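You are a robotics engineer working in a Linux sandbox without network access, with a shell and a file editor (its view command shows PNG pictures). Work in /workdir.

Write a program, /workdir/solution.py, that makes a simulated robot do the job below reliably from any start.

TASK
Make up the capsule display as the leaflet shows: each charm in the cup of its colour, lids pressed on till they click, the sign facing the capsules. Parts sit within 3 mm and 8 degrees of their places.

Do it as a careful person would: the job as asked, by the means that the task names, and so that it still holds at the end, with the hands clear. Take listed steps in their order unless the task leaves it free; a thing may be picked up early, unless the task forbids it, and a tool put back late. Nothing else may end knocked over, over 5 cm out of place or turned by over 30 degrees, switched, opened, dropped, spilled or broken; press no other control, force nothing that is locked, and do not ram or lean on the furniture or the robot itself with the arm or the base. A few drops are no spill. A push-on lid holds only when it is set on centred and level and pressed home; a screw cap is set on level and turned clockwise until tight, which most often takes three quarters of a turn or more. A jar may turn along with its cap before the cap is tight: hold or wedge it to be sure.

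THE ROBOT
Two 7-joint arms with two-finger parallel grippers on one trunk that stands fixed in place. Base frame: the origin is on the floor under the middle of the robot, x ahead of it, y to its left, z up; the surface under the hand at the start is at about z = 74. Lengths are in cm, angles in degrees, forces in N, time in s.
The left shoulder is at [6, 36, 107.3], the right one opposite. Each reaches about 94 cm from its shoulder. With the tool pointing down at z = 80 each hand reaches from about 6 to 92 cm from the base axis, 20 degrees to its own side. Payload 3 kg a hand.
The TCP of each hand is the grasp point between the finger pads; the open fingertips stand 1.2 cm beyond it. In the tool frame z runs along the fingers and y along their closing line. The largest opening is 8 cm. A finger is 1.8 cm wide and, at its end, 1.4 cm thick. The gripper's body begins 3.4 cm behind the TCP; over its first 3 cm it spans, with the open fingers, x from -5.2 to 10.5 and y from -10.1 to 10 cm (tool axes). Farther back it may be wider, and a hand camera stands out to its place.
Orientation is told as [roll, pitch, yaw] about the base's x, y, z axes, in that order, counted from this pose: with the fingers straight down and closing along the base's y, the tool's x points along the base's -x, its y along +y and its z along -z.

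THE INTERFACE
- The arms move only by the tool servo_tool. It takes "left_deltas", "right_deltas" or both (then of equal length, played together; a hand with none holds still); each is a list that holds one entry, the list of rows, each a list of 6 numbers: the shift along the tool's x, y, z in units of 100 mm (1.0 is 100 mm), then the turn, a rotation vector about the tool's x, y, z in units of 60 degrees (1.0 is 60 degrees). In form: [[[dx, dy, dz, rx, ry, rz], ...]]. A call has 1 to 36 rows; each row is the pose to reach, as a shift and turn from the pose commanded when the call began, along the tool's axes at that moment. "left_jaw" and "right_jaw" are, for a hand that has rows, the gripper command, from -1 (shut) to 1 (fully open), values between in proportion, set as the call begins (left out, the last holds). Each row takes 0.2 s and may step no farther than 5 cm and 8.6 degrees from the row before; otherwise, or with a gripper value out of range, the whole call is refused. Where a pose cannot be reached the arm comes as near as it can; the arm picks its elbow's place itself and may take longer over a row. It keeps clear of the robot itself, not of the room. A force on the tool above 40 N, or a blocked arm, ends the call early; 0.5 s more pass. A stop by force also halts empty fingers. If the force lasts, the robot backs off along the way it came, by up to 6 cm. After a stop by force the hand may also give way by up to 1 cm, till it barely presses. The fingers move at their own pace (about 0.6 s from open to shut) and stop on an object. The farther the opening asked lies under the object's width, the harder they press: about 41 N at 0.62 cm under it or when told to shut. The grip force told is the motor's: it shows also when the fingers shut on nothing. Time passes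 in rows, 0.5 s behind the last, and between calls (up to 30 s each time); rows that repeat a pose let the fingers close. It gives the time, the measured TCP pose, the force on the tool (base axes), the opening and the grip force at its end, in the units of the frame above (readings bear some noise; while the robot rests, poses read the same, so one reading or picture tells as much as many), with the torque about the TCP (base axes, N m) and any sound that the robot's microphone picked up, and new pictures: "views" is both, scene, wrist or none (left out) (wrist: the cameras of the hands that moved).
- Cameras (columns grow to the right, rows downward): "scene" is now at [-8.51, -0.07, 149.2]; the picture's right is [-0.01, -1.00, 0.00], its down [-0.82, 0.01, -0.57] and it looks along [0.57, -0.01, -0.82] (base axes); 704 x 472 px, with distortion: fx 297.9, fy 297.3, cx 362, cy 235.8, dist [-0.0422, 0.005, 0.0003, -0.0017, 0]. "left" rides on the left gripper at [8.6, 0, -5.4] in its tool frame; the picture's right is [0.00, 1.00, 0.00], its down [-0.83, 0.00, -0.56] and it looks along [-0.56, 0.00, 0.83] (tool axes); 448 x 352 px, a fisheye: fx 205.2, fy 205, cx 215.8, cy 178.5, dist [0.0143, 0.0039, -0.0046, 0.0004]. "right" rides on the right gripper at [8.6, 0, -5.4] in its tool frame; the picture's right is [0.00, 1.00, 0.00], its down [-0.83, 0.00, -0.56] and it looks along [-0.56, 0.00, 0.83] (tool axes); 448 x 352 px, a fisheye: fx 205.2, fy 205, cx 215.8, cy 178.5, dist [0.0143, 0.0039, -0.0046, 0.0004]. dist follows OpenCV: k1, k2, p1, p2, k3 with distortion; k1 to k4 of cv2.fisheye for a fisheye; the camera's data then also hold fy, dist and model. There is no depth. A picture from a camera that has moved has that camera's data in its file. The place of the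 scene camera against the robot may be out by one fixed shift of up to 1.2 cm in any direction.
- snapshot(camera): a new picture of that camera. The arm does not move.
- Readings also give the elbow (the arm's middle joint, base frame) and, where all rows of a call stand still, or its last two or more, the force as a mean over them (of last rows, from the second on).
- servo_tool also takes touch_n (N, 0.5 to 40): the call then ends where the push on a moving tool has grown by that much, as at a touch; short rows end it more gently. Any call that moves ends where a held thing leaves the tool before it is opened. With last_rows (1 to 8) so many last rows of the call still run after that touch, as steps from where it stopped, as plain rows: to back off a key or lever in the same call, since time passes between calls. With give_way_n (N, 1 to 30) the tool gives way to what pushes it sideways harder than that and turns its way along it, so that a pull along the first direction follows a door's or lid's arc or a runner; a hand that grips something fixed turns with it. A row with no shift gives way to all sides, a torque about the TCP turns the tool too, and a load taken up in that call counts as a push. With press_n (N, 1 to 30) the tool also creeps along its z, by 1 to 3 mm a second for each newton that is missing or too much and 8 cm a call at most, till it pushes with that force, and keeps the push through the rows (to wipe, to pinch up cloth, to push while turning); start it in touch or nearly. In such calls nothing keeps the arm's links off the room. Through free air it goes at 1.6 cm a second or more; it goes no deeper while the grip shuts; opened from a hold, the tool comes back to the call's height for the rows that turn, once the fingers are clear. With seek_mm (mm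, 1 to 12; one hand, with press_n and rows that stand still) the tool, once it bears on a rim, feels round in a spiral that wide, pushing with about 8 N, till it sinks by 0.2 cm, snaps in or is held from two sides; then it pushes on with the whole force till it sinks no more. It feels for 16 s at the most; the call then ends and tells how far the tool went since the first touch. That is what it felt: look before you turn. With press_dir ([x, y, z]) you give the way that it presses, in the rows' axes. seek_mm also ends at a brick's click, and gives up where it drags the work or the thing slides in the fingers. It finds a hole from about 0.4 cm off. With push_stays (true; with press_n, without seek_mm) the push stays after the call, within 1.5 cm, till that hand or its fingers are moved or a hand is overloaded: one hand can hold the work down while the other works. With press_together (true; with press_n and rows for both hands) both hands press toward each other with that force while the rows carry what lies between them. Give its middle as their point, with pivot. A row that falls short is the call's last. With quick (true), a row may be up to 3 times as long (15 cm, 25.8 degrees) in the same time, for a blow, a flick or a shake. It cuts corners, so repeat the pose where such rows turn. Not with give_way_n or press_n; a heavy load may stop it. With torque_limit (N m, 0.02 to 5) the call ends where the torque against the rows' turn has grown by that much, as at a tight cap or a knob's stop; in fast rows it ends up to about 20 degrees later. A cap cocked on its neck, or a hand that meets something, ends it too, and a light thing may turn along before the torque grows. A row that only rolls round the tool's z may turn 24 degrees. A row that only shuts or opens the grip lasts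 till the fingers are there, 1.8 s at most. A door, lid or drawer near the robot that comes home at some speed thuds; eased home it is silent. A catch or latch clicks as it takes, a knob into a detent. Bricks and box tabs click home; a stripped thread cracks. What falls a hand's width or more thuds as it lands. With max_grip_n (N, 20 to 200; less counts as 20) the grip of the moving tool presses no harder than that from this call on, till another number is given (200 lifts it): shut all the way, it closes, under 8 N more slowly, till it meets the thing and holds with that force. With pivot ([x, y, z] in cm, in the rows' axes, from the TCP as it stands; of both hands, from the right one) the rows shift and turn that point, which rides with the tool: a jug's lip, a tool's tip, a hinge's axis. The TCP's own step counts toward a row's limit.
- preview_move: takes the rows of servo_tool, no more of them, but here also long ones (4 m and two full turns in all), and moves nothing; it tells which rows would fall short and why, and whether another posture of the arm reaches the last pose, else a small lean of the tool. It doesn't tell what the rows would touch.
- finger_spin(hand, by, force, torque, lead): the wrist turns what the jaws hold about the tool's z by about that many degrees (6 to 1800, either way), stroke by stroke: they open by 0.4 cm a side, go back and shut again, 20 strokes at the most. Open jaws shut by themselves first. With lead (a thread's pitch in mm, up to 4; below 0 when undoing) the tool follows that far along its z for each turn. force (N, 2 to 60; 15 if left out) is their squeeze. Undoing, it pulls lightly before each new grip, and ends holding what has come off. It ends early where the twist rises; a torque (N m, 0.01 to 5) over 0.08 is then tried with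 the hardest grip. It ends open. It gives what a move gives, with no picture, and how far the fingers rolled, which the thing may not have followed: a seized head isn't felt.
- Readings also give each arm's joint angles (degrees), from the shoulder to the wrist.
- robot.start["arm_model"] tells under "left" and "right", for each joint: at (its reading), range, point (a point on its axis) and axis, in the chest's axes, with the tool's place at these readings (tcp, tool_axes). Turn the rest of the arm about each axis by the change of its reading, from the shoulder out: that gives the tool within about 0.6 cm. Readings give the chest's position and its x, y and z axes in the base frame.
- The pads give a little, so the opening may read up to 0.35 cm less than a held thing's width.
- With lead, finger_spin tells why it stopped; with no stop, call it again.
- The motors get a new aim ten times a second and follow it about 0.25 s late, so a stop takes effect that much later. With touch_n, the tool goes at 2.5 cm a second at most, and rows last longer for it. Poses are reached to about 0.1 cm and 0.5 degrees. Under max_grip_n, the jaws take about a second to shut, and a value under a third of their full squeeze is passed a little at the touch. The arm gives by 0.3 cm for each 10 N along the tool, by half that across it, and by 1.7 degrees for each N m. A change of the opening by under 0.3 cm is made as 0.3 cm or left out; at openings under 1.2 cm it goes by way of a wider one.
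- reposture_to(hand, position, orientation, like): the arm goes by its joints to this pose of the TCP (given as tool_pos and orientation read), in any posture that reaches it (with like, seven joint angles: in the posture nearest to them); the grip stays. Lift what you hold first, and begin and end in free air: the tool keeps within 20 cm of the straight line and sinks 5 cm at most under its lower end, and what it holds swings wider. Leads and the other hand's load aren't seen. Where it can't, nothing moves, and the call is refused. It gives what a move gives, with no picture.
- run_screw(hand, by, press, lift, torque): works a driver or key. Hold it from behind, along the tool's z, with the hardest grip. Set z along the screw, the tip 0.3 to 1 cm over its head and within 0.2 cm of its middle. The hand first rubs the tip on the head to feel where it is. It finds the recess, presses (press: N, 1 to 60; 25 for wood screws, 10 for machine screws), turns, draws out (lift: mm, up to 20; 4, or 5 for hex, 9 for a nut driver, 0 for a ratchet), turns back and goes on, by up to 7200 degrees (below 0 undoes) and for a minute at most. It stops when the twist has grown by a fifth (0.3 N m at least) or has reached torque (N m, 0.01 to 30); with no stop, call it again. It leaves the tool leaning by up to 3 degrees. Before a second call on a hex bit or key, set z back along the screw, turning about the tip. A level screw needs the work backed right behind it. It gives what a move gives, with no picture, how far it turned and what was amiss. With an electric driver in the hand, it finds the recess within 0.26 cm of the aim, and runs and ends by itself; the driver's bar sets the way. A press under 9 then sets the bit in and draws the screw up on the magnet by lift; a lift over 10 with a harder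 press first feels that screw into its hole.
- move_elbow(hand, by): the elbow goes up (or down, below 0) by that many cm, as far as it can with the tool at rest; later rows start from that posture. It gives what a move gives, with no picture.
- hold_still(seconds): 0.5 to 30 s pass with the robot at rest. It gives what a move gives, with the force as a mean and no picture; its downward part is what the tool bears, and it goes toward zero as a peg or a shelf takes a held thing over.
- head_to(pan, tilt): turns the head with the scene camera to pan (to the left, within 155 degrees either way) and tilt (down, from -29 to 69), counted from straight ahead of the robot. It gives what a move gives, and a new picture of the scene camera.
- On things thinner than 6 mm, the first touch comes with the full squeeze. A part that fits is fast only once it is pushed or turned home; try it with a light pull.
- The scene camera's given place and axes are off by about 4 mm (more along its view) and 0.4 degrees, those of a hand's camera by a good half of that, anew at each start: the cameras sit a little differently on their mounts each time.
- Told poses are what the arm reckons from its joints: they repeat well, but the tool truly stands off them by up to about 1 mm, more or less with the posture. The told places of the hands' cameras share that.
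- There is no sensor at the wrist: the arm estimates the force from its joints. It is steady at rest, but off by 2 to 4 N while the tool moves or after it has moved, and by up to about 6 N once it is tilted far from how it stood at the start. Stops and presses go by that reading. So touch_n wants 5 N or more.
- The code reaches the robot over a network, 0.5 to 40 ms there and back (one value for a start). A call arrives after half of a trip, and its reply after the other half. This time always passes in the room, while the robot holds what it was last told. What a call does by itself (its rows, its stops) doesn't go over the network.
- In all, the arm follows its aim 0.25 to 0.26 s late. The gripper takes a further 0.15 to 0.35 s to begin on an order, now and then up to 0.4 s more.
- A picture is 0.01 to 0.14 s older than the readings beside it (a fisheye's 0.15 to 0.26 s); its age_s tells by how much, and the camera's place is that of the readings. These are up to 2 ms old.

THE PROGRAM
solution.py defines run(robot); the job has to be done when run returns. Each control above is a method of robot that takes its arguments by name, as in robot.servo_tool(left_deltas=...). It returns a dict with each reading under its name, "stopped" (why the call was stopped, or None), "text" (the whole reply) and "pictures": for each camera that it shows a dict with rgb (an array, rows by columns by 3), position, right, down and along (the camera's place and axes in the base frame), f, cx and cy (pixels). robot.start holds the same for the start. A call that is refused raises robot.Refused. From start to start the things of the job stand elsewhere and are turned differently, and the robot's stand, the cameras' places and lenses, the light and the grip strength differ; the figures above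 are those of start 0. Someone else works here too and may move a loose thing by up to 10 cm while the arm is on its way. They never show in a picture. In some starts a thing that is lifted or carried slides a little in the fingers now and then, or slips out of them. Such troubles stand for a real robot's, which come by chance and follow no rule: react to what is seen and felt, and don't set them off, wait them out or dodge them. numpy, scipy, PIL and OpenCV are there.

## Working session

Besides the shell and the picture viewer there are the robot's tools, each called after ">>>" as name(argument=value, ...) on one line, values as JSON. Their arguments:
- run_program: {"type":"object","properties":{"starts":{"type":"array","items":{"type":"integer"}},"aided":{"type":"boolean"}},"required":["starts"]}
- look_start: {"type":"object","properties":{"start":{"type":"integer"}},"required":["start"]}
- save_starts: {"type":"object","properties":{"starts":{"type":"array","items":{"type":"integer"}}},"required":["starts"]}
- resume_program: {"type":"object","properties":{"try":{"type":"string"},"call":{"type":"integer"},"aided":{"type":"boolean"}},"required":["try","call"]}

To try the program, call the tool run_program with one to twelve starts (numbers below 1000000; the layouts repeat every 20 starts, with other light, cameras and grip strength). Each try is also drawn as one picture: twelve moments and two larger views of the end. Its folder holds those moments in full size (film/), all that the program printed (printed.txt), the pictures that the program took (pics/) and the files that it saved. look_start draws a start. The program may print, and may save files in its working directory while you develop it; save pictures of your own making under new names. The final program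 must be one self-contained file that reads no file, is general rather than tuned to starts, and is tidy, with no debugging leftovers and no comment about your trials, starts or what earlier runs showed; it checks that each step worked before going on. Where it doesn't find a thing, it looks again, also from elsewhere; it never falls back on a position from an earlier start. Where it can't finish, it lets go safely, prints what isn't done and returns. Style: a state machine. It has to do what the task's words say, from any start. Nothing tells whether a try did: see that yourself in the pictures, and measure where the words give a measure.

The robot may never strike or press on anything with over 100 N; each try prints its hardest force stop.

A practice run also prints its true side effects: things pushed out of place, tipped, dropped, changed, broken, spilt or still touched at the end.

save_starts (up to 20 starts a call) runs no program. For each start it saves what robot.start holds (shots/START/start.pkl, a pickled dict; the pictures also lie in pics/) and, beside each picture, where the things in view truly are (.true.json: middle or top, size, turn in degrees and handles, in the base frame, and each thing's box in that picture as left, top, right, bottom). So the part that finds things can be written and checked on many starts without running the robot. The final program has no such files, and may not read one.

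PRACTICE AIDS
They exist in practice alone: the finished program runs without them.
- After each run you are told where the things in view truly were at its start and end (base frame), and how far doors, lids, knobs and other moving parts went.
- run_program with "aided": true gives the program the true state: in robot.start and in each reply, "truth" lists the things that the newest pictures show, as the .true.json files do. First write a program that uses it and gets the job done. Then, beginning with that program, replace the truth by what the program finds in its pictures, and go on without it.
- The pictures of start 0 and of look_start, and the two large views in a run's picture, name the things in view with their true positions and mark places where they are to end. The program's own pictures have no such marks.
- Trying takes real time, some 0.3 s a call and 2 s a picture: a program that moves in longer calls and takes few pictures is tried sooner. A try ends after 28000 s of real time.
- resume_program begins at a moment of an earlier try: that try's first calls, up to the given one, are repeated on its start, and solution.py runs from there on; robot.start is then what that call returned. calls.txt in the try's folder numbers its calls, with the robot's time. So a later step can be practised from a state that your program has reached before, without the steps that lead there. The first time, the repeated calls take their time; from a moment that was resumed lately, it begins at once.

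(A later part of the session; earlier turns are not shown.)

```bash
cd /workdir; cat src/g_bench.py src/e_room.py src/d3_shapes.py
```

```text
# ---------------------------------------------------------------------------- what is known of the table
@dataclass(eq=False)
class Part:
    """A loose part, where it was last seen, by how much that may be out, and how it lies."""
    kind: str
    colour: str
    xy: np.ndarray
    yaw: float = 0.0
    z: float = TABLE_Z
    doubt: float = 0.0
    lie: str = "upright"        # or "inverted", "tipped" (a quarter turn over) or "askew"

    @property
    def pose(self):
        return standing(self.xy, self.z, self.yaw)

    @property
    def radius(self):
        return {"sign": SIGN_HALF[0], "charm": 1.3}.get(self.kind, LID_R)

    @property
    def height(self):
        if self.lie in ("tipped", "askew") and self.kind != "sign":
            return 2.0 * self.radius
        return {"cup": CUP_H, "lid": LID_H, "sign": SIGN_H}.get(self.kind, 1.7 if self.colour == "blue" else 1.3)

    def prism(self):
        if self.kind == "sign":
            return Prism(self.xy, self.z + SIGN_H, self.yaw, SIGN_HALF, self.doubt + 0.15)
        return Prism(self.xy, self.z + self.height, radius=self.radius + self.doubt)

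    def underside(self):
        """Points round the part's foot in its own axes, as low as they may get in the hand."""
        low = -SAG[self.kind] - 1.5 * (self.lie == "askew")
        if self.kind == "sign":
            return grid(np.linspace(-5, 5, 9), [0.0], low)
        return raised(np.vstack([circle(self.radius, 12), [(0, 0)]]), low)


class Bench:
    """The block, what is already in it, the loose parts and all that must not be touched."""

    def __init__(self):
        self.block = self.rest = self.top = None
        self.fixtures, self.loose, self.placed = [], [], set()
        self.block_lost = False

    def seat(self, kind, colour):
        """The pose in which a part is to end, z at its foot."""
        if kind == "sign":
            return standing(placed(np.array([0, SLOT_Y, 0]), self.block), SLOT_Z, self.block[5])
        return standing(placed(raised(well_place(colour), 0.0), self.block), SEAT_Z[kind], self.block[5])

    def contents(self, but=None):
        """What is in the block, apart from the capsule of one colour."""
        seats = [(kind, colour, self.seat(kind, colour)) for kind, colour in sorted(self.placed) if colour != but]
        return [Part(kind, colour, pose[:2], pose[5], pose[2]).prism() for kind, colour, pose in seats]

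    def block_prism(self):
        return Prism(self.block[:2], BLOCK_Z, self.block[5], BLOCK_HALF)

    def furniture(self):
        return self.fixtures + self.stands()

    def stands(self):
        """The block and the sign's rest, as far as they are known."""
        return ([] if self.block is None else [self.block_prism()]) + [self.rest] * (self.rest is not None)

    def prisms(self, without=None, but=None):
        return self.furniture() + self.contents(but) + [part.prism() for part in self.loose if part is not without]

    def find(self, kind, colour):
        """The loose parts that may be the one wanted, likeliest first."""
        parts = [part for part in self.loose if part.kind == kind and part.colour in (colour, None)]
        return sorted(parts, key=lambda part: part.doubt + np.linalg.norm(part.xy - self.block[:2]) / 15.0
                      + 3.0 * ~self.on_table(part.xy, 1.5))

    def on_table(self, xy, margin=4.0):
        plan, inset = self.top
        return plan.at(inset, np.asarray(xy, float)) > margin

    def note_table(self, view):
        """Take the table's extent and the things of other work from a view of the head."""
        plan = Plan(view, TABLE_Z)
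        bare = plan.opened(plan.table & (plan.light > 0.72 * np.median(plan.light[plan.table])), 0.7)
        bare |= covered(plan, self.stands())
        top = ndimage.binary_fill_holes(max(plan.blobs(plan.grown(bare, 0.5), 1.0), key=plan.area))
        self.top = plan, plan.CELL * ndimage.distance_transform_edt(top)
        self.fixtures, self.loose = spot_leaflets(view, self.block[:2]) + spot_trays(view), []
        self.note(view)

    def note_sign(self, view, doubt):
        if ("sign", "teal") in self.placed:
            return
        known = self.find("sign", "teal")
        sign = spot_sign(view, self.fixtures)
        if sign and not (known and np.linalg.norm(sign.xy - known[0].xy) < 2.5):
            sign.z, sign.doubt = TABLE_Z + REST_SEAT, doubt
            self.loose = [part for part in self.loose if part.kind != "sign"] + [sign]
            self.rest = Prism(sign.xy, TABLE_Z + REST_H, sign.yaw, REST_HALF, doubt)

    def note(self, view):
        """Bring the loose parts up to date: forget those whose place is bare, and add what shows."""
        self.note_sign(view, 0.8)
        plan = Plan(view, TABLE_Z + 1.1)
        bare = plan.table & (plan.greyness < 0.035)
        self.loose = [part for part in self.loose if part.kind == "sign"
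                      or not plan.at(bare, part.xy + np.vstack([circle(0.4, 6), circle(0.8 + part.doubt, 12)])).all()]
        signs = [part.prism() for part in self.find("sign", "teal")]
        for new in spot_parts(plan, self.furniture() + self.contents() + signs):
            new.doubt = 1.0 if view.tool is None else 0.2 + 0.5 * float(plan.at(plan.slant, new.xy))
            if np.linalg.norm(new.xy - self.block[:2]) > KIT_RADIUS:
                continue
            same = [old for old in self.loose if old.colour == new.colour and np.linalg.norm(old.xy - new.xy) < 2.8]
            if not any(old.doubt < new.doubt and np.linalg.norm(old.xy - new.xy) < 0.5 + new.doubt for old in same):
                self.loose = [old for old in self.loose if old not in same] + [new]

    def note_stray(self, view, kind, colour):
        """Look for a fallen part on the block."""
        signs = [part.prism() for part in self.find("sign", "teal")]
        stray = spot_stray(view, self.block_prism(), self.contents() + signs, kind, colour)
        if stray:
            self.take_off(stray)
            self.loose.append(stray)

    def take_off(self, part):
        """Forget a part, with whatever else was noted for it."""
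        self.loose = [other for other in self.loose if np.linalg.norm(other.xy - part.xy) > part.radius
                      and (other.kind == "sign" or other.z == TABLE_Z)]


def still_there(view, part):
    """Whether a picture shows an upright part's outline where it was measured."""
    solid = LID if part.kind == "lid" else (CUPS if part.kind == "cup" else CHARMS)[part.colour]
    pose, quality = fit([view], solid, part.pose, (0, 1), (6, 3, 2))
    DBG('still there', pose - part.pose, quality)  #DBG
    return quality > 0.33 and np.linalg.norm(pose[:2] - part.xy) < 0.35


def cup_lie(view, part):
    """An upright cup shows its mouth. On the block it may lean into a well, and does not count as upright."""
    if part.z > TABLE_Z:
        return outline_lie(view, part)
    pose = fit([view], CUPS[part.colour], part.pose, (0, 1), (14, 6))[0]
    mouth, quality = fit([view], MOUTH, best_pose(view, MOUTH, pose, [0.0], 0.36), (0, 1), (3, 2))
    if quality > 0.55:
        return mouth, "upright"
    pose, quality = fit([view], CUPS[part.colour], pose + (0, 0, CUP_H, 180, 0, 0), (0, 1, 2), (6, 3, 2))
    if quality > 0.7 and abs(pose[2] - part.z - CUP_H) < 0.8:
        return standing(pose, part.z), "inverted"
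    return outline_lie(view, part)


def lid_lie(view, part):
    """A lid's size in the picture tells how high its rim is: an inverted one has it on top."""
    if part.z > TABLE_Z:
        pose, quality = fit([view], LID, part.pose, (0, 1, 2), (20, 12, 6, 3))
        return pose, "askew" if quality > 0.35 else None
    pose, quality = fit([view], LID_RING, part.pose + (0, 0, 0.8, 0, 0, 0), (0, 1, 2), (14, 6, 3, 2))
    if quality < 0.55 or not -0.8 < pose[2] - part.z < 3.2:
        return part.pose, "askew" if quality > 0.3 else None
    if pose[2] > part.z + 1.3:
        return standing(pose, part.z), "inverted"
    return fit([view], LID_RING, standing(pose, part.z), (0, 1), (3, 2))[0], "upright"


def face_lie(view, colour, pose):
    """How a flat charm lies: the bear has to show its muzzle and the dice its single pip, not its blank."""
    top = CHARMS[colour].rings[..., 2].max()
    if colour == "green":
        muzzle = view.sample(view.tint, view.project(placed(np.array([(0.0, -0.45, top)]), pose)))
        return "upright" if np.linalg.norm(muzzle) < 0.6 else "inverted"
    if colour == "blue":
        spots = np.vstack([(0, 0), turned(circle(0.6, 4), 45)])[:, None] + np.vstack([(0, 0), circle(0.22, 8)])
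        red, _, blue = view.sample(view.soft, view.project(placed(raised(spots, top), pose))).T
        pips = red[0] - np.percentile(red[1:], 90, axis=0) > 0.11 * blue[0].mean()
        return "tipped" if pips[1:].sum() > 1 else "upright" if pips[0] else "inverted"
    return "upright"


def charm_lie(view, part):
    """A charm's pose and lie. A tipped dice is to be rolled about its eyelet."""
    pose, quality = measure_charm(view, part.colour, part.xy, part.z)
    if quality < 0.55:
        return outline_lie(view, part)
    lie = face_lie(view, part.colour, pose)
    return pose + (0, 0, 0, 0, 0, 90 * (lie == "tipped")), lie


def heap_in(view, cup):
    """The way from a cup's middle to what stands highest in it, and so is brightest."""
    xy = np.vstack([circle(radius, 24) for radius in (0.6, 0.9, 1.2, 1.5)])
    light = view.sample(view.mix("bright"), view.project(raised(cup[:2] + xy, CUP_TOP - 0.3)))
    return unit(xy[light >= np.percentile(light, 75)].mean(0))


def outline_lie(view, part):
    """A part that does not lie flat: the middle and the long axis of its patch of colour."""
    plan = Plan(view, part.z + part.radius)
    for blob in plan.blobs(plan.of_part(part.colour), 1.3 * part.radius ** 2):
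        xy = plan.xy[blob]
        if np.linalg.norm(xy.mean(0) - part.xy) < part.radius and plan.area(blob) < 4.5 * part.radius ** 2:
            spreads, axes = np.linalg.eigh(np.cov(xy.T))
            lie = "tipped" if spreads[0] < 0.6 * spreads[1] else "askew"
            return standing(xy.mean(0), part.z, math.degrees(math.atan2(axes[1, 1], axes[0, 1]))), lie
    return part.pose, None


def faces_front(view, pose):
    """Whether a sign at this pose has its print on the side away from its y; its back is plain."""
    face = np.insert(grid(np.linspace(-4, 4, 25), np.linspace(2.5, 7.8, 16), 0)[:, :2], 1, 0.0, axis=1)
    printed = np.mean(~coloured(view.sample(view.tint, view.project(placed(face, pose))), "teal", 0.35))
    return (printed > 0.15) == ((view.pos - pose[:3]) @ attitude(pose)[:, 1] < 0)


def sign_lie(view, part):
    pose, quality = fit([view], SIGN, part.pose, (0, 1, 5), (16, 8, 4, 2))
    DBG('sign fit', quality)  #DBG
    if not faces_front(view, pose):
        pose[5] = wrap(pose[5] + 180.0)
    return pose, "upright" if quality > 0.5 else None


def examine(view, part, fallen):
    """Fit a loose part's pose in a picture and find how it lies; tell whether it is there.

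    Only a part that has fallen can lie other than upright.
    """
    pose, lie = {"cup": cup_lie, "lid": lid_lie, "charm": charm_lie, "sign": sign_lie}[part.kind](view, part)
    DBG('measure', part.kind, pose, lie)  #DBG
    there = lie == "upright" or (fallen and lie is not None)
    if there:
        part.xy, part.yaw, part.doubt, part.lie = pose[:2], pose[5], 0.0, lie
        part.z = max(pose[2], min(part.z, BLOCK_Z))
    return there


# ---------------------------------------------------------------------------- clearance
@dataclass
class Prism:
    """An upright obstacle: a rectangle with rounded corners; with a rise, a ramp up along its y."""
    xy: np.ndarray
    top: float
    yaw: float = 0.0
    half: tuple = (0.0, 0.0)
    radius: float = 0.0
    rise: float = 0.0

    def distance(self, xy):
        beyond = np.abs(turned(np.asarray(xy) - self.xy, -self.yaw)) - self.half
        return np.linalg.norm(np.maximum(beyond, 0), axis=-1) + np.minimum(beyond.max(-1), 0) - self.radius

    def corners(self, margin):
        half = np.array(self.half) + self.radius + margin
        xy = self.xy + turned(half * [(1, 1), (1, -1), (-1, -1), (-1, 1)], self.yaw)
        return np.vstack([raised(xy, TABLE_Z), raised(xy, self.top_at(xy, margin))])

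    def height(self, xy, margin):
        return np.where(self.distance(xy) <= margin, self.top_at(xy, margin), TABLE_Z)

    def top_at(self, xy, margin):
        into = turned(xy - self.xy, -self.yaw)[..., 1] + self.half[1] + margin
        return np.minimum(self.top, TABLE_Z + self.rise * into) if self.rise else self.top


class Relief:
    """The height of the table and of what stands on it, everything widened by a margin."""
    CELL, CORNER, SHAPE = 0.2, np.array([0.0, -90.0]), np.array([600, 900])

    def __init__(self, prisms, margin):
        self.map = np.full(self.SHAPE, TABLE_Z, np.float32)
        for prism in prisms:
            span = np.hypot(*prism.half) + prism.radius + margin + self.CELL
            (i0, j0), (i1, j1) = self._cell(prism.xy - span), self._cell(prism.xy + span)
            xy = np.moveaxis(np.mgrid[i0:i1, j0:j1], 0, -1) * self.CELL + self.CORNER
            self.map[i0:i1, j0:j1] = np.maximum(self.map[i0:i1, j0:j1], prism.height(xy, margin))

    def _cell(self, xy):
        return np.clip(np.rint((xy - self.CORNER) / self.CELL).astype(int), 0, self.SHAPE - 1)

    def at(self, xy):
        cell = self._cell(np.asarray(xy, float))
        return self.map[cell[..., 0], cell[..., 1]]

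    def lowest(self, shape, xy, yaw):
        """The lowest height of the TCP at which a hand of this shape stays clear."""
        return (self.at(spread(shape, xy, yaw)) - shape[:, 2]).max(-1)


def spread(shape, xy, yaw):
    return np.asarray(xy, float)[..., None, :] + turned(shape[:, :2], np.asarray(yaw, float)[..., None])


def hand_shape(width, pitch=0.0):
    """Points on the underside of a hand at zero yaw, from its TCP."""
    half, across = width / 2, (-0.9, 0.0, 0.9)
    finger = np.vstack([grid(across, half + np.array([0.0, 0.7, 1.4]), TIP), grid(across, [half + 1.8], -0.9),
                        grid(across, [half + 2.2], -1.5), grid((-1.1, 0.0, 1.1), [half + 2.6], -2.0)])
    body = [grid(np.linspace(-2.2, 2.2, n), np.linspace(-10.2, 10.2, 18), z) for n, z in ((5, -3.4), (2, -7.0))]
    plug = [grid((-5.2, -4.1, -3.0), (-1.8, -0.6, 0.6, 1.8), z) for z in (-4.1, -7.0)]
    camera = grid(np.linspace(3.0, 11.0, 8), (-1.8, -0.6, 0.6, 1.8), -4.4)
    wrist = [raised(circle(6.0, 16), z) for z in (-9.5, -15.0, -22.0)]
    return np.vstack([finger, finger * (1, -1, 1), *body, *plug, camera, *wrist]) @ tool_axes(0.0, pitch).T


def room_left(prisms, shape, xy, yaw, z):
    """The level distance, up to ROOM, between a hand and whatever reaches up to it."""
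    points, level = spread(shape, xy, yaw), z + shape[:, 2] - 0.25
    room = np.full(points.shape[:-2], ROOM if level.min() > TABLE_Z - 0.15 else -1.0)
    for prism in prisms:
        low = level < prism.top
        if low.any() and prism.distance(xy).min() < 25.0:
            gap = prism.distance(points[..., low, :])
            if prism.rise:
                gap = np.maximum(gap, (level[low] - prism.top_at(points[..., low, :], 0.0)) / prism.rise)
            room = np.minimum(room, gap.min(-1))
    return room


def heart_outline():
    t = -np.linspace(0, 2 * np.pi, 400)
    y = 13 * np.cos(t) - 5 * np.cos(2 * t) - 2 * np.cos(3 * t) - np.cos(4 * t)
    curve = 0.077 * np.c_[16 * np.sin(t) ** 3, y + 1.3]
    run = np.r_[0, np.cumsum(np.linalg.norm(np.diff(curve, axis=0), axis=1))]
    return curve[np.searchsorted(run, np.linspace(0.25, run[-1] - 0.25, 56))]


def bear_outline():
    angle = np.arange(0, 360, 6.0)
    return heading(angle) * (0.98 + 0.42 * np.exp(-((np.abs(angle - 90) - 42) / 12.0) ** 2))[:, None]


def star_outline():
    return polygon(heading(90 + 36.0 * np.arange(10)) * np.tile([1.25, 0.58], 5)[:, None], 0.12)


def dice_outline():
    return polygon(np.vstack([turned([(0.85, -0.57), (0.85, 0.57)], 90 * k) for k in range(4)]), 0.12)


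BEVELLED = [(0.92, 0.0), (1.0, 0.12), (1.0, 1.18), (0.92, 1.3)]
CHARMS = {
    "pink": Solid(stacked(heart_outline(), BEVELLED), "pink"),
    "yellow": Solid(stacked(star_outline(), BEVELLED), "yellow"),
    "blue": Solid(stacked(dice_outline(), [(0.72, 0.0), (1.0, 0.28), (1.0, 1.42), (0.72, 1.7)]), "blue"),
    "green": Solid(stacked(bear_outline(), BEVELLED), "green"),
}
FACES = {colour: Solid(solid.rings[1:-1], None, [(solid.rings[-2], colour)]) for colour, solid in CHARMS.items()}
FACES["blue"].mark(raised(circle(0.13, 24), 1.7), "pale")
CUP_PROFILE = [(1.8, 0.0), (2.14, 0.4), (2.33, 1.1), (2.36, 2.1), (2.12, 2.62), (2.05, 2.7)]
CUPS = {colour: Solid(stacked(circle(1.0, 60), CUP_PROFILE), colour) for colour in COLOURS}
LID_PROFILE = [(2.35, 0.0), (2.38, 0.7), (2.2, 1.4), (1.85, 2.1), (1.0, 2.52), (0.3, 2.6)]
LID = Solid(stacked(circle(1.0, 60), LID_PROFILE), "pale")
LID_RING = Solid(stacked(circle(1.0, 60), LID_PROFILE), None, [(raised(circle(2.33, 60), 0.6), "clear")])
SIGN_EDGE = polygon([(4.9, 1.8), (4.9, SIGN_H), (-4.9, SIGN_H), (-4.9, 1.8)], 0.25)[:-38]   # all but its hidden foot
SIGN = Solid([np.insert(SIGN_EDGE, 1, y, axis=1) for y in (SIGN_HALF[1], -SIGN_HALF[1])], "teal")
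MOUTH = Solid(stacked(circle(1.0, 60), CUP_PROFILE), None, [(raised(circle(1.81, 60), CUP_H - 0.1), "dark")])
NECKS = {colour: Solid(MOUTH.rings[1:-1], None, [(raised(circle(2.05, 60), CUP_H - 0.1), colour)]) for colour in COLOURS}
EYELETS = {"yellow": (5, 1.31), "blue": (4, 1.07)}   # charms that only their eyelet gives a front: sides, its place


def measure_charm(view, colour, xy, z):
    """A charm's pose, its y towards the eyelet, and the quality of the fit."""
    pose = best_pose(view, CHARMS[colour], standing(xy, z), np.arange(0, 360, 9.0), 0.6)
    pose, quality = fit([view], CHARMS[colour], pose, (0, 1, 5), (4, 2))
    if colour in EYELETS:
        sides, place = EYELETS[colour]
        ring = raised((0, place) + 0.21 * heading(np.arange(0, 181, 15.0)), 0.7)
        poses = [pose + (0, 0, 0, 0, 0, 360.0 * k / sides) for k in range(sides)]
        gold = [-view.sample(view.tint, view.project(placed(ring, p)))[:, 1].mean() for p in poses]
        pose = poses[np.argmax(gold)]
    return pose, quality


def covered_charm(view, colour, seat):
    """The pose of a charm near its seat under a lid, through which only its lit face shows."""
    pose = best_pose(view, FACES[colour], seat, [seat[5]], 0.6)
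    clear = view.without_glare(raised(seat[:2] + circle(1.3, 16), CUP_TOP - 0.6))
    return fit([clear], FACES[colour], pose, (0, 1), (4, 2))[0]
```

```bash
cd /workdir; cat src/d1_plan.py src/d2_fit.py; cat build.sh dev/rec.py dev/main.py dev/ev.sh dev/t_end.py dev/ds.py; ls dev; ls
```

```text
# ---------------------------------------------------------------------------- finding things
HUES = {"pink": (-25, 70), "yellow": (-97, -45), "blue": (110, 172), "green": (-142, -99), "teal": (178, 212)}


def coloured(tint, colour, strength):
    low, high = HUES[colour]
    hue = np.degrees(np.arctan2(tint[..., 1], tint[..., 0]))
    return ((hue - low) % 360 <= high - low) & (np.linalg.norm(tint, axis=-1) > strength)


class Plan:
    """A picture laid flat on a level plane, so that sizes and places read in centimetres."""
    CELL, SLANT = 0.25, 2.2

    def __init__(self, view, z):
        self.view, self.z = view, z
        span = self.SLANT * (view.pos[2] - z)
        self.corner, far = np.clip([view.pos[:2] - span, view.pos[:2] + span], *WORK_AREA)
        self.shape = tuple(np.maximum((far - self.corner) / self.CELL, 8).astype(int))
        self.xy = np.moveaxis(np.indices(self.shape), 0, -1) * self.CELL + self.corner
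        points = raised(self.xy, z)
        pixels = view.project(points)
        self.slant = np.linalg.norm(self.xy - view.pos[:2], axis=-1) / (view.pos[2] - z)
        self.seen = view.shows(points) & (self.slant < self.SLANT)
        self.tint = view.sample(view.tint, pixels)
        self.light = view.sample(view.rgb, pixels).max(-1).astype(np.float32)
        self.lit = self.seen & (self.light > 35)
        soft = cv2.GaussianBlur(self.tint, (0, 0), 1.0)
        self.greyness = -soft.sum(-1)
        self.table = self.lit & (np.linalg.norm(soft, axis=-1) < 0.065)
        self.white = self.lit & (self.greyness > 0.08) & (np.linalg.norm(soft, axis=-1) < 0.33)

    def having(self, colour, strength):
        return self.lit & coloured(self.tint, colour, strength)

    def layer(self, mix):
        return self.view.sample(self.view.mix(mix), self.view.project(raised(self.xy, self.z)))

    def of_part(self, colour):
        """The cells that have a part's colour. Wood has the hue of yellow, but is paler, or else dark."""
        if colour != "yellow":
            return ndimage.binary_fill_holes(self.having(colour, 0.4))
        wood = self.having(colour, 0.36) & ~self.having(colour, 0.85)
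        level = np.median(self.layer(colour)[wood]) if wood.any() else 0.0
        return ndimage.binary_fill_holes(self.having(colour, 0.85) & (self.layer(colour) > 1.1 * level))

    def at(self, layer, xy):
        cell = np.rint((xy - self.corner) / self.CELL).astype(int)
        cell = np.clip(cell, 0, np.array(self.shape) - 1)
        return layer[cell[..., 0], cell[..., 1]]

    def cast(self, corners):
        """The cells hidden behind the convex solid with these corners."""
        eye, mask = self.view.pos, np.zeros(self.shape, np.uint8)
        xy = eye[:2] + (corners[:, :2] - eye[:2]) * (eye[2] - self.z) / np.maximum(eye[2] - corners[:, 2:], 1.0)
        cv2.fillConvexPoly(mask, cv2.convexHull(np.rint((xy - self.corner) / self.CELL)[:, ::-1].astype(np.int32)), 1)
        return mask > 0

    def blobs(self, mask, least):
        """The connected patches of a mask that cover at least this area."""
        count, labels, stats, _ = cv2.connectedComponentsWithStats(mask.astype(np.uint8))
        return [labels == k for k in range(1, count) if stats[k, cv2.CC_STAT_AREA] * self.CELL ** 2 >= least]

    def area(self, blob):
        return blob.sum() * self.CELL ** 2

    def grown(self, blob, by):
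        return cv2.dilate(blob.astype(np.uint8), disc(by / self.CELL)) > 0

    def opened(self, mask, by):
        return cv2.morphologyEx(mask.astype(np.uint8), cv2.MORPH_OPEN, disc(by / self.CELL)) > 0

    def on_table(self, blob):
        """The share of a patch's surroundings that is bare table."""
        around = self.grown(blob, 2.0) & ~self.grown(blob, 0.8) & self.seen
        return self.table[around].mean() if around.any() else 0.0

    def whole(self, blob):
        return self.seen[self.grown(blob, 0.3)].all()

    def box(self, blob):
        """The middle, the long and the short side, and the yaw of the rectangle round a patch."""
        middle, sides, yaw = cv2.minAreaRect(self.xy[blob].astype(np.float32))
        return np.array(middle), max(sides), min(sides), yaw if sides[0] >= sides[1] else yaw + 90.0


def spot_block(view):
    """The block's rough place and the line it lies along."""
    plan = Plan(view, BLOCK_Z - 0.6)
    wood = ndimage.binary_fill_holes(plan.having("yellow", 0.36))
    for blob in plan.blobs(plan.opened(wood, 4.0), 220):
        middle, length, width, yaw = plan.box(blob)
        if 26.5 < length < 33 and 9.5 < width < 16:
            return middle, yaw
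    return None


def spot_leaflets(view, block_xy):
    """The leaflets behind the block, by the straight lines where their white faces meet the table."""
    plan = Plan(view, TABLE_Z)
    white, table = (cv2.GaussianBlur(m.astype(np.float32), (0, 0), 1.5) for m in (plan.white, plan.table))
    places = block_xy + grid(np.arange(5, 30, 0.4), np.arange(-25, 75, 0.8), 0)[:, :2]
    face, beside, yaws = np.linspace(-20, 20, 15), np.array([-24.0, -22.5, 22.5, 24.0]), np.arange(-106, -73, 2)

    def mean(layer, yaw, xs, y):
        return plan.at(layer, places[:, None] + turned(np.c_[xs, np.full(len(xs), y)], yaw)).mean(1)

    score = np.array([mean(white - table, yaw, face, 0.6) + mean(0.3 * table - white, yaw, face, -0.8)
                      + 0.3 * mean(table, yaw, beside, 0.6) for yaw in yaws])
    leaflets = []
    while score.max() > 0.55:
        k, n = np.unravel_index(score.argmax(), score.shape)
        leaflets.append(Prism(places[n] + turned((0, LEAFLET_DEPTH / 2), yaws[k]), TABLE_Z + LEAFLET_H, yaws[k],
                              (LEAFLET_WIDTH / 2 + 1.0, LEAFLET_DEPTH / 2), rise=LEAFLET_RISE))
        score[:, np.abs(places[:, 1] - places[n, 1]) < LEAFLET_WIDTH] = 0
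    return leaflets


def spot_trays(view):
    """Pale trays of other work that stand on the table."""
    plan, trays = Plan(view, TABLE_Z + 0.9), []
    for blob in plan.blobs(plan.opened(plan.white, 0.5), 100):
        middle, length, width, yaw = plan.box(blob)
        if length < 26 and plan.on_table(ndimage.binary_fill_holes(blob)) > 0.3:
            trays.append(Prism(middle, TABLE_Z + TRAY_H, yaw, (length / 2 + 0.4, width / 2 + 0.4)))
    return trays


def spot_sign(view, fixtures):
    """The sign's rough place and line: the upright card whose outline best covers a teal patch."""
    plan = Plan(view, TABLE_Z + 5.5)
    teal = plan.having("teal", 0.3) & ~covered(plan, [p for p in fixtures if p.rise])
    patches = [b & teal for b in plan.blobs(plan.grown(teal, 0.8), 15)]
    patches = [b for b in patches if plan.area(b) > 5 and plan.on_table(plan.grown(b, 0.8)) > 0.25]
    if not patches:
        return None
    patch = max(patches, key=plan.area)
    if view.tool is not None and not plan.whole(plan.grown(patch, 0.8)):
        return None
    face = np.zeros(plan.shape, np.uint8)
    cv2.fillConvexPoly(face, cv2.convexHull(np.argwhere(patch)[:, ::-1].astype(np.int32)), 1)
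    best = 0.0, None
    for yaw in range(-180, 0, 4):
        xy = plan.xy[face > 0].mean(0)
        for _ in range(3):
            card = plan.cast(raised(xy + turned([(-5, 0), (5, 0)] * 2, yaw), TABLE_Z + np.repeat([1.6, 9.1], 2)))
            xy = xy + 0.9 * (plan.xy[face > 0].mean(0) - plan.xy[card].mean(0)) if card.any() else xy
        overlap = (card & (face > 0)).sum() / (card | (face > 0)).sum()
        if overlap > best[0]:
            best = overlap, Part("sign", "teal", xy, yaw)
    return best[1] if best[0] > 0.55 else None


def spot_parts(plan, fixtures):
    """Rough places of the cups, charms and lids that lie on the table apart from the fixtures."""
    parts, free = [], plan.lit & ~covered(plan, fixtures)
    for colour in COLOURS:
        for blob in plan.blobs(plan.having(colour, 0.24) & free, 1.0):
            blob = ndimage.binary_fill_holes(blob)
            size = plan.area(blob) / (1 + 0.65 * plan.slant[blob].mean())
            if 1.0 < size < 34 and plan.box(blob)[2] > 1.0 and plan.on_table(blob) > 0.35 and plan.whole(blob):
                parts.append(Part("cup" if size > 9.5 else "charm", colour, plan.xy[blob].mean(0)))
    return parts + spot_lids(plan, free)


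def spot_lids(plan, free):
    """Clear lids show as discs a little greyer and no darker than the table round them."""
    faint = free & (plan.greyness > 0.035) & (np.linalg.norm(plan.tint, axis=-1) < 0.3)
    cells = cv2.erode(faint.astype(np.uint8), disc(1.1 / plan.CELL)) > 0
    cells &= plan.grown(plan.table, 3.0)
    xy = plan.xy[cells][:, None]
    inside, ring = xy + np.vstack([circle(0.8, 6), circle(1.8, 12)]), xy + circle(3.4, 24)
    around = np.percentile(np.abs(plan.at(plan.greyness, ring)), 55, axis=1) if len(xy) else np.zeros(0)
    within = np.sort(plan.at(plan.greyness, inside), 1)[:, :9].mean(1)
    light = np.median(plan.at(plan.light, inside), 1) / np.median(plan.at(plan.light, ring) + 1, 1)
    score = (within - around) * (around < 0.04) * (light > 0.8) * (light < 1.25) * plan.at(plan.seen, inside).all(1)
    lids = []
    while len(score) and score.max() > 0.038:
        best = xy[score.argmax(), 0]
        near = np.linalg.norm(xy[:, 0] - best, axis=1)
        good = (near < 2.0) & (score > 0.6 * score.max())
        place = xy[good, 0].mean(0)
        if plan.at(plan.table, place + circle(4.2, 24)).mean() > 0.3:
            lids.append(Part("lid", None, place))
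        score[near < 4.2] = 0
    return lids


def spot_stray(view, block, contents, kind, colour):
    """A fallen part that has come to lie on the block: a pale or a coloured patch on its top."""
    plan = Plan(view, BLOCK_Z + 1.1)
    top = plan.cast(raised(block.corners(-0.5)[:4, :2], BLOCK_Z)) & plan.lit
    wood = top & ~covered(plan, contents)
    if plan.area(wood) < 40.0:
        return None
    if kind == "lid":
        paleness = plan.layer("pale") / (plan.light + 1.0)
        patch = top & (paleness > np.median(paleness[wood]) + 0.17) & ~covered(plan, [p for p in contents if p.top > CUP_TOP + 1.0])
    else:
        patch = wood & plan.of_part(colour)
    blobs = plan.blobs(plan.opened(patch, 0.4), 1.5 if kind == "charm" else 6.0)
    if not blobs:
        return None
    return Part(kind, colour, plan.xy[max(blobs, key=plan.area)].mean(0), z=BLOCK_Z + 0.8 * (kind == "lid"), doubt=0.5)


def covered(plan, prisms):
    """The cells of a plan where the picture shows one of these prisms instead."""
    return np.any([plan.cast(p.corners(0.4)) for p in prisms] + [np.zeros(plan.shape, bool)], 0)


# ---------------------------------------------------------------------------- measuring things
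# Mixes of red, green and blue that are high on a thing and low beside it.
MIXES = {"pink": (1.0, -1.0, 0.0), "yellow": (0.7, 0.3, -0.9), "blue": (-1.0, 0.1, 0.8), "green": (-0.4, 1.0, -0.6),
         "teal": (-1.0, 0.7, 0.3), "clear": (-1.2, 3.0, -1.6), "dark": (-0.4, -0.4, -0.2), "bright": (0.4, 0.4, 0.2)}


class Solid:
    """A thing's shape as a stack of rings, and lines marked on it, in its own axes."""

    def __init__(self, rings, colour, marks=()):
        rings = np.array([0 * rings[0] + rings[0].mean(0), *rings, 0 * rings[-1] + rings[-1].mean(0)])
        self.rings, self.colour = rings, colour
        self.along = np.roll(rings, -1, 1) - rings
        self.middles = rings + self.along / 2
        self.normals = unit(np.cross(self.along[:-1] + self.along[1:], np.diff(self.middles, axis=0)))
        self.marks = []
        for line, mix in marks:
            self.mark(line, mix)

    def mark(self, line, mix):
        along = np.roll(line, -1, 0) - line
        self.marks.append((line + along / 2, along, mix))

    def edges(self, eye):
        """The lines seen from the eye: their points, directions, outward sides and colour mix."""
        lines = [(points, along, np.cross(along, (0, 0, 1.0)), mix) for points, along, mix in self.marks]
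        if self.colour:
            facing = np.sum(self.normals * (eye - self.middles[:-1]), -1) > 0
            rim = facing[:-1] != facing[1:]
            outward = self.normals[:-1] + self.normals[1:]
            lines.append((self.middles[1:-1][rim], self.along[1:-1][rim], outward[rim], self.colour))
        return lines


def stacked(outline, profile):
    return [raised(np.asarray(outline) * scale, z) for scale, z in profile]


def polygon(corners, spacing):
    """Evenly spaced points round a polygon."""
    corners = np.asarray(corners, float)
    return np.vstack([np.linspace(a, b, max(1, round(np.linalg.norm(b - a) / spacing)), endpoint=False)
                      for a, b in zip(corners, np.roll(corners, -1, 0))])


def rectangle(half, spacing):
    return polygon(np.array(half) * [(1, -1), (1, 1), (-1, 1), (-1, -1)], spacing)


def well_place(colour):
    return np.array([(COLOURS.index(colour) - 1.5) * WELL_PITCH, WELL_Y])


def block_solid(empty_wells=COLOURS, slot=True):
    marks = [(raised(well_place(colour) + circle(WELL_R, 40), BLOCK_H), "dark") for colour in empty_wells]
    marks += [(raised(rectangle(SLOT_HALF, 0.3) + (0, SLOT_Y), BLOCK_H), "dark")] * slot
    return Solid(stacked(rectangle(BLOCK_HALF, 0.5), [(1, 0), (1, BLOCK_H)]), "yellow", marks)


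def placed(points, pose):
    """Points of a thing in the base frame; a pose is x, y, z, roll, pitch and yaw."""
    return points @ attitude(pose).T + pose[:3]


def attitude(pose):
    return Rotation.from_euler("xyz", pose[3:], degrees=True).as_matrix()


def standing(xy, z, yaw=0.0):
    return np.array([xy[0], xy[1], z, 0.0, 0.0, yaw])


def trace(view, solid, pose, reach):
    """Search across each line of the solid for its edge in the picture."""
    found, steps = [], np.arange(-reach - 1.0, reach + 1.01, 0.5)
    eye = (view.pos - pose[:3]) @ attitude(pose)
    for points, along, outward, mix in solid.edges(eye):
        pixels = view.project(placed(points, pose))
        across = unit(view.project(placed(points + 0.01 * along, pose)) - pixels)[:, ::-1] * (1, -1)
        across *= np.sign(np.sum(across * (view.project(placed(points + 0.01 * outward, pose)) - pixels), 1))[:, None]
        shown = view.shows(placed(points, pose))
        if not shown.any():
            continue
        points, pixels, across = points[shown], pixels[shown], across[shown]
        levels = view.sample(view.mix(mix), pixels[:, None] + steps[:, None] * across[:, None])
        fall = -ndimage.gaussian_filter1d(levels, max(1.4, reach / 3), axis=1, order=1, mode="nearest")
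        rows = np.arange(len(points))
        peak = 2 + np.argmax(fall[:, 2:-2] * (1 - 0.4 * (steps[2:-2] / reach) ** 2), 1)
        before, top, after = fall[rows, peak - 1], fall[rows, peak], fall[rows, peak + 1]
        offset = steps[peak] + 0.5 * np.clip((after - before) / np.maximum(4 * top - 2 * before - 2 * after, 1e-6), -1, 1)
        weight = np.clip(top / max(np.percentile(top, 75), 1.0), 0.0, 1.0)
        found.append(np.c_[points, across, np.sum(pixels * across, 1) + offset, weight, top])
    return np.vstack(found) if found else np.zeros((0, 8))


def fit(views, solid, pose, free=(0, 1), reaches=(12, 6, 3, 2), mount=None, damping=0.0):
    """Move a pose, and the camera's mount if given, till the solid's lines lie on the pictures' edges.

    Damping keeps a shift that the lines hardly bear on from drifting.
    Gives the pose and the share of the lines that then lie on a clear edge.
    """
    pose, free = np.array(pose, float), list(free)

    def misses(values):
        pose[free] = values[:len(free)]
        if mount is not None:
            mount[:] = values[len(free):]
            for view in views:
                view.remount(mount)
        return np.concatenate([np.sum(view.project(placed(e[:, :3], pose)) * e[:, 3:5], 1) - e[:, 5]
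                               for view, e in zip(views, edges)])

    def costs(values, scale):
        miss = misses(values) / scale
        pulls = [] if mount is None else 0.5 * values[len(free):] / MOUNT_SPREAD
        return np.r_[np.sign(miss) * np.sqrt(np.log1p(miss ** 2) * found[:, 6]), pulls, damping * (values - start)[:2] / reach]

    for reach in reaches:
        edges = [trace(view, solid, pose, reach) for view in views]
        found = np.vstack(edges)
        if len(found) < 12:
            return pose, 0.0
        start = pose[free] if mount is None else np.r_[pose[free], mount]
        miss = misses(least_squares(costs, start, args=(max(0.6, reach / 4),), x_scale="jac", max_nfev=12, ftol=1e-4).x)
    return pose, float(np.mean((np.abs(miss) < 0.9) & (found[:, 7] > 0.8)))


def best_pose(view, solid, pose, yaws, span, gap=0.12):
    """Of these yaws, and the places within span of the pose, the one where the solid's lines stand out most."""
    shifts = grid(*[np.linspace(-span, span, 2 * round(span / gap) + 1)] * 2, 0.0)
    best = -np.inf, pose
    for yaw in yaws:
        trial, score = np.r_[pose[:5], yaw], 0.0
        for points, _, outward, mix in solid.edges((view.pos - pose[:3]) @ attitude(trial)):
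            step = gap * unit(outward * (1, 1, 0))
            inside, outside = (view.sample(view.mix(mix), view.project(placed(p, trial) + shifts[:, None]))
                               for p in (points - step, points + step))
            score = score + np.cbrt(inside - outside).mean(1)
        if score.max() > best[0]:
            best = score.max(), trial + np.r_[shifts[score.argmax()], 0, 0, 0]
    return best[1]
#!/bin/bash
cd /workdir
if [ "$1" = final ]; then cat src/*.py dev/final_tail.py | grep -v '#DBG' > solution.py; else cat src/*.py dev/rec.py dev/main.py $@ > solution.py; fi
python -c "import ast;ast.parse(open('solution.py').read())" && python -m pyflakes solution.py 2>/dev/null | head; wc -l solution.py


# ---- dev only: record calls
import pickle as _pickle, time as _time
class Recorder:
    def __init__(s, robot):
        s._r=robot; s.start=robot.start; s.Refused=robot.Refused; s.log=[]; s.calls=[]; s.tag=''; s.state=dict(robot.start); s.truth=robot.start.get('truth')
    def __getattr__(s,name):
        f=getattr(s._r,name)
        def call(**kw):
            rep=f(**kw)
            s.state.update(rep); s.truth=rep.get('truth',s.truth)
            s.calls.append((name,kw,rep))
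            for cam,pic in rep.get('pictures',{}).items():
                s.log.append(dict(tag=s.tag,cam=cam,pic=pic,call=len(s.calls),truth=rep.get('truth'),state={k:v for k,v in s.state.items() if k not in('pictures','arm_model','truth')}))
            return rep
        return call
    def save(s):
        _pickle.dump(s.log,open('log.pkl','wb'))
        _pickle.dump((s.start,[(n,k,{a:b for a,b in r.items() if a!='pictures'}) for n,k,r in s.calls]),open('calls.pkl','wb'))
def truth_prisms(T,skip=None):
    P=[]
    for t in T:
        if t is skip: continue
        xy=np.array(t['centre'][:2]); top=t['foot_top_z'][1]; n=t['name']
        if 'block' in n: P.append(Prism(xy,top,t['yaw'],BLOCK_HALF))
        elif n=='capsule sign': P+= [Prism(xy,top,t['yaw'],SIGN_HALF),Prism(xy,TABLE_Z+REST_H,t['yaw'],REST_HALF)]
        elif n=='leaflet': P.append(Prism(xy,top,t['yaw'],(21,9.65),rise=LEAFLET_RISE))
        elif 'cup' in n or 'lid' in n: P.append(Prism(xy,top,radius=2.4))
        elif 'charm' in n: P.append(Prism(xy,top,radius=1.4))
    return P


# ---- dev only
np.set_printoptions(precision=2,suppress=True,linewidth=200)
_R=None; _F=None
def DBG(*a):
    if a[0]=='--': _R.tag=a[1]+' '+str(a[2]); print('--',a[1],a[2],'call',len(_R.calls),'pic',len(_R.log),'t',_R.state.get('time'),file=_F)
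    else: print('   ',*[round(x,2) if isinstance(x,float) else x for x in a],file=_F)
    _F.flush()
def run(robot):
    global _R,_F
    _F=open('debug.txt','w')
    _R=Recorder(robot)
    try: Job(_R).run()
    finally: _R.save(); _F.close()
#!/bin/bash
# events of runs
for d in /workdir/runs/$1; do echo "== $(basename $d): $(tail -1 $d/printed.txt | cut -c1-150)"; awk '/^-- /{st=$2" "$3$4" c"$6" p"$8} /RAISED|FAULT|SETBACK/{print "  "st":"substr($0,4,90)} /measure.*(inverted|tipped|askew|None)/{print "  "st":"substr($0,4,90)}' $d/debug.txt | tr -d "'" | uniq | head -${2:-40}; done
import pickle,numpy as np,glob,sys
np.set_printoptions(precision=2,suppress=True,linewidth=200)
# last true pose of each thing in the block's frame, relative to its well
X={'heart':-10.2,'star':-3.4,'dice':3.4,'bear':10.2}
for f in sorted(glob.glob(f'/workdir/runs/{sys.argv[1]}/log.pkl')):
    log=pickle.load(open(f,'rb')); out={}
    for l in log:
        T=l['truth'] or []
        B=[t for t in T if 'block' in t['name']]
        if not B: continue
        b=B[0]; a=np.radians(b['yaw']); R=np.array([[np.cos(a),np.sin(a)],[-np.sin(a),np.cos(a)]])
        for t in T:
            w=t['name'].split()[0]
            if 'charm' in t['name'] and w in X and 76.2<t['centre'][2]<76.8:
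                d=R@(np.array(t['centre'][:2])-b['centre'][:2])-(X[w],-1.8)
                out.setdefault(w,[]).append((l['tag'][:9],np.r_[d,(t['yaw']-b['yaw']+180)%360-180]))
    print(f.split('/')[-2],*[f"| {w} {[x for g,x in v if g=='check_cha'][-1] if w!='bear' and 0 else v[0][1]}>{v[-1][1]}" for w,v in out.items()])
import pickle,glob,sys,os,time
import numpy as np, cv2
def load_src(*names):
    g={}
    src=''.join(open(f).read() for f in sorted(glob.glob('/workdir/src/*.py')))
    import types
    m=types.ModuleType('sol'); sys.modules['sol']=m
    open('/tmp/sol_src.py','w').write(src)
    exec(compile(src,'/tmp/sol_src.py','exec'),m.__dict__)
    return m
S=load_src()
def mkview(l):
    if l['cam']=='scene': return S.View(l['pic'])
    st=l['state'];h=l['cam']
    R=S.Rotation.from_euler('xyz',st[h+'_orientation'],degrees=True).as_matrix()@S.TOOL_DOWN
    return S.View(l['pic'],(np.array(st[h+'_tool_pos']),R,st[h+'_grip_width']))
def logs(pat): return {os.path.basename(os.path.dirname(f)):pickle.load(open(f,'rb')) for f in sorted(glob.glob(f'/workdir/runs/{pat}/log.pkl'))}
def sheet(ims,cols,path,labels=None):
    h=max(i.shape[0] for i in ims);w=max(i.shape[1] for i in ims); out=[]
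    for k,i in enumerate(ims):
        if i.ndim==2: i=np.dstack([i]*3)
        o=np.zeros((h,w,3),np.uint8); o[:i.shape[0],:i.shape[1]]=np.clip(i,0,255)
        if labels: cv2.putText(o,str(labels[k]),(3,14),0,0.45,(255,0,0),1)
        out.append(o)
    while len(out)%cols: out.append(out[0]*0)
    cv2.imwrite(path,np.vstack([np.hstack(out[k:k+cols]) for k in range(0,len(out),cols)])[...,::-1])
def crop(v,P,r,sc):
    c=v.project(P); M=np.array([[sc,0,(r-c[0])*sc],[0,sc,(r-c[1])*sc]],float)
    return cv2.warpAffine(v.rgb,M,(int(2*r*sc),int(2*r*sc)),flags=cv2.INTER_CUBIC), (lambda uv:(np.asarray(uv)-c+r)*sc)
def starts():
    out={}
    for s in range(20):
        st=pickle.load(open(f'/workdir/shots/{s}/start.pkl','rb'))
        import json
        f=glob.glob(f'/workdir/shots/{s}/**/*scene*.true.json',recursive=True)[0]
        T=json.load(open(f)); out[s]=(st,T)
    return out
def draw(v,im,P,col,closed=True,sc=1,off=(0,0)):
    cv2.polylines(im,[np.rint(((v.project(P)-off)+0.5)*sc*8-4).astype(np.int32)],closed,col,1,cv2.LINE_AA,3)
def calib(log,hand,verbose=False):
    ls=[l for l in log if l['cam']==hand and l['tag'] in('block','high')]; vs=[mkview(l) for l in ls]
    tb=[t for t in log[0]['truth'] if 'block' in t['name']][0]
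    m=np.zeros(6); pose=S.standing(np.array(tb['centre'][:2])+[0.5,-0.5],74,tb['yaw']+1)
    pose,q=S.fit(vs,S.block_solid(),pose,(0,1,5),(20,12))
    pose,q=S.fit(vs,S.block_solid(),pose,(0,1,5),(10,6,3,2),mount=m)
    return m,pose,q,vs,tb
def overlay(v,solid,pose,sc=2,reach=2,box=None):
    im=cv2.resize(np.clip(v.rgb*(150/np.median(v.rgb)),0,255).astype(np.uint8),None,fx=sc,fy=sc,interpolation=cv2.INTER_CUBIC)
    e=S.trace(v,solid,pose,reach); uv=v.project(S.placed(e[:,:3],pose)); d=e[:,5]-(uv*e[:,3:5]).sum(1)
    for p,n,dd,w in zip(uv,e[:,3:5],d,e[:,6]):
        cv2.circle(im,tuple(np.rint(((p+.5)*sc-.5)*4).astype(int)),3,(255,0,0) if abs(dd)>0.9 else (0,0,0) if w<0.2 else (0,255,255),-1,cv2.LINE_AA,2)
    if box:
        c=v.project(S.placed(solid.rings.mean((0,1)),pose))*sc; M=np.array([[1,0,box*sc-c[0]],[0,1,box*sc-c[1]]])
        im=cv2.warpAffine(im,np.rint(M),(2*box*sc,2*box*sc))
    return im
import re
def mounts(name):
    M=pickle.load(open('/workdir/dev/mounts.pkl','rb'))
    if (name,'left') in M: return {h:M[name,h] for h in('left','right')}
    f=f'/workdir/runs/{name}/debug.txt'
    txt=open(f if os.path.exists(f) else f'/workdir/runs/{name}/printed.txt').read()
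    ms=re.findall(r'calib .*\] \[([-0-9. e]+)\]',txt)
    return dict(zip(('left','right'),[np.array(m.split(),float) for m in ms]))
def nadirs(pat,word,far=2.5):
    "views with a thing whose name holds word (on the table) nearly under the camera"
    out=[]
    for f in sorted(glob.glob(f'/workdir/runs/{pat}/log.pkl')):
        name=f.split('/')[-2]; log=pickle.load(open(f,'rb')); M=mounts(name)
        for k,l in enumerate(log):
            if l['cam']=='scene' or not l['truth'] or l['cam'] not in M: continue
            for t in l['truth']:
                if word in t['name'] and t['foot_top_z'][0]<74.1 and np.linalg.norm(np.array(t['centre'][:2])-l['pic']['position'][:2])<far and l['pic']['position'][2]<94:
                    v=mkview(l).remount(M[l['cam']])
                    if v.shows(S.raised(t['centre'][:2]+S.circle(2.6,12),75)).all(): out.append((f'{name[4:]}:{k}',v,t))
    return out
base.py
calls.py
cam.py
ds.py
e1.py
e2.py
e3.py
e4.py
e5.py
e_drop.py
e_fault.py
e_flip.py
e_only.py
e_press.py
e_sign.py
ed.py
ev.sh
main.py
mont.py
mounts.pkl
rec.py
rows.py
show.py
sub.py
t_aim.py
t_ch.py
t_ch2.py
t_cramp.py
t_emp.py
t_emp2.py
t_end.py
t_err.py
t_face.py
t_false.py
t_fl.py
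t_hand.py
t_hov.py
t_in.py
t_lid.py
t_lie.py
t_lu.py
t_mv.py
t_pr.py
t_ring.py
t_seq.py
t_sg.py
t_sg2.py
t_slip.py
t_spot.py
t_stray.py
t_thru.py
t_tip.py
t_tmp.py
t_w.py
build.sh
dev
pics
runs
shots
solution.py
src
start0
survey.py
survey.txt
v
```

```bash
cd /workdir; cat dev/calls.py dev/show.py dev/t_seq.py; grep -n "sign" runs/025_start16/debug.txt | head -40; ls runs | tail -15; ls runs/025_start16
```

```text
import pickle,sys,numpy as np
name,a,b=sys.argv[1],int(sys.argv[2]),int(sys.argv[3])
st,C=pickle.load(open(f'/workdir/runs/{name}/calls.pkl','rb'))
for k in range(a,min(b,len(C))):
    n,kw,r=C[k]
    if n=='snapshot': print(k,'snap',kw['camera']); continue
    h='left' if 'left_deltas' in kw or kw.get('hand')=='left' else 'right'
    o={x:y for x,y in kw.items() if 'deltas' not in x}
    print(k,n[:5],h[0],len(kw.get(h+'_deltas',[[]])[0]),o,r.get(h+'_tool_pos'),r.get(h+'_orientation'),'w',r.get(h+'_grip_width'),'F',r.get(h+'_force'),'J',np.round(r.get(h+'_joint angles',[])).astype(int).tolist() if 'j' in sys.argv[4:] else '',(r.get('stopped') or '')[:70],r.get('heard',''))
    if 't' in sys.argv[4:]: print('    ',r['text'][:400].replace('\n',' | '))
from ds import *
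# usage: show.py scale cols name:k name:k ...
sc,cols=float(sys.argv[1]),int(sys.argv[2]); ims=[];lab=[]; C={}
for a in sys.argv[3:]:
    n,ks=a.split(':')
    if n not in C: C[n]=pickle.load(open(f'/workdir/runs/{n}/log.pkl','rb'))
    for k in ks.split(','):
        l=C[n][int(k)]; ims.append(cv2.resize(l['pic']['rgb'],None,fx=sc,fy=sc,interpolation=cv2.INTER_CUBIC)); lab.append(f"{n[4:]} {k} {l['tag']}")
sheet(ims,cols,'/workdir/v/a.png',lab)
import pickle,numpy as np,glob,sys
log=pickle.load(open(f'/workdir/runs/{sys.argv[1]}/log.pkl','rb')); last=None
for k,l in enumerate(log):
    t=[t for t in l['truth'] or [] if sys.argv[2] in t['name']]
    if t and (t[0]['centre'],t[0]['yaw'])!=last or (t and k>int(sys.argv[3])): last=t[0]['centre'],t[0]['yaw']; print(k,l['call'],l['tag'],*last)
299:-- locate ('sign', 'teal') call 366 pic 95 t 715.9
300:    sign fit 1.0
301:    measure sign [ 57.05 -17.25  74.6    0.     0.   -72.79] upright
302:-- plan ('sign', 'teal') call 368 pic 96 t 720.1
304:-- approach ('sign', 'teal') call 368 pic 96 t 720.1
305:    sign [ 57.1  -17.2   74.6    0.     0.   -73.46] 0.69
306:-- take ('sign', 'teal') call 371 pic 97 t 731.4
308:-- carry ('sign', 'teal') call 376 pic 98 t 738.9
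310:-- line_up ('sign', 'teal') call 378 pic 98 t 748.1
313:-- find_block ('sign', 'teal') call 379 pic 99 t 748.1
315:-- carry ('sign', 'teal') call 383 pic 101 t 753.0
317:-- line_up ('sign', 'teal') call 384 pic 101 t 757.3
318:-- slot_sign ('sign', 'teal') call 385 pic 101 t 758.2
322:    sign down [ 0.15 -0.45  0.61] [3.9, -1.1, 7.8]
324:-- find_block ('sign', 'teal') call 396 pic 101 t 778.4
326:-- carry ('sign', 'teal') call 400 pic 103 t 783.1
328:-- line_up ('sign', 'teal') call 401 pic 103 t 787.4
329:-- slot_sign ('sign', 'teal') call 402 pic 103 t 788.3
332:-- recover ('sign', 'teal') call 408 pic 103 t 795.8
333:    SETBACK 4 check_sign
334:-- check_sign ('sign', 'teal') call 409 pic 103 t 797.1
335:    sign in [-3.89 -0.35  0.   20.36  0.    0.  ] 0.34
337:-- search ('sign', 'teal') call 411 pic 104 t 801.3
339:-- locate ('sign', 'teal') call 417 pic 106 t 817.5
340:    sign fit 0.43
341:    measure sign [ 47.19  12.09  74.6    0.     0.   -90.54] None
343:-- locate ('sign', 'teal') call 419 pic 107 t 822.8
344:-- search ('sign', 'teal') call 419 pic 107 t 822.8
346:-- locate ('sign', 'teal') call 423 pic 109 t 830.0
347:    sign fit 0.43
348:    measure sign [ 47.09  12.08  74.6    0.     0.   -90.6 ] None
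350:-- locate ('sign', 'teal') call 425 pic 110 t 835.4
351:-- search ('sign', 'teal') call 425 pic 110 t 835.4
353:-- locate ('sign', 'teal') call 429 pic 112 t 842.7
354:    sign fit 0.4
355:    measure sign [ 47.11  12.1   74.6    0.     0.   -90.44] None
357:-- locate ('sign', 'teal') call 431 pic 113 t 848.1
358:-- search ('sign', 'teal') call 431 pic 113 t 848.1
360:-- locate ('sign', 'teal') call 435 pic 115 t 855.4
361:    sign fit 0.44
022_start18
023_start18
024_start12
025_start10
025_start11
025_start13
025_start14
025_start15
025_start16
025_start17
025_start19
025_start2
025_start4
025_start5
025_start8
calls.pkl
calls.txt
debug.txt
film
film.png
log.pkl
pics
printed.txt
solution.py
```

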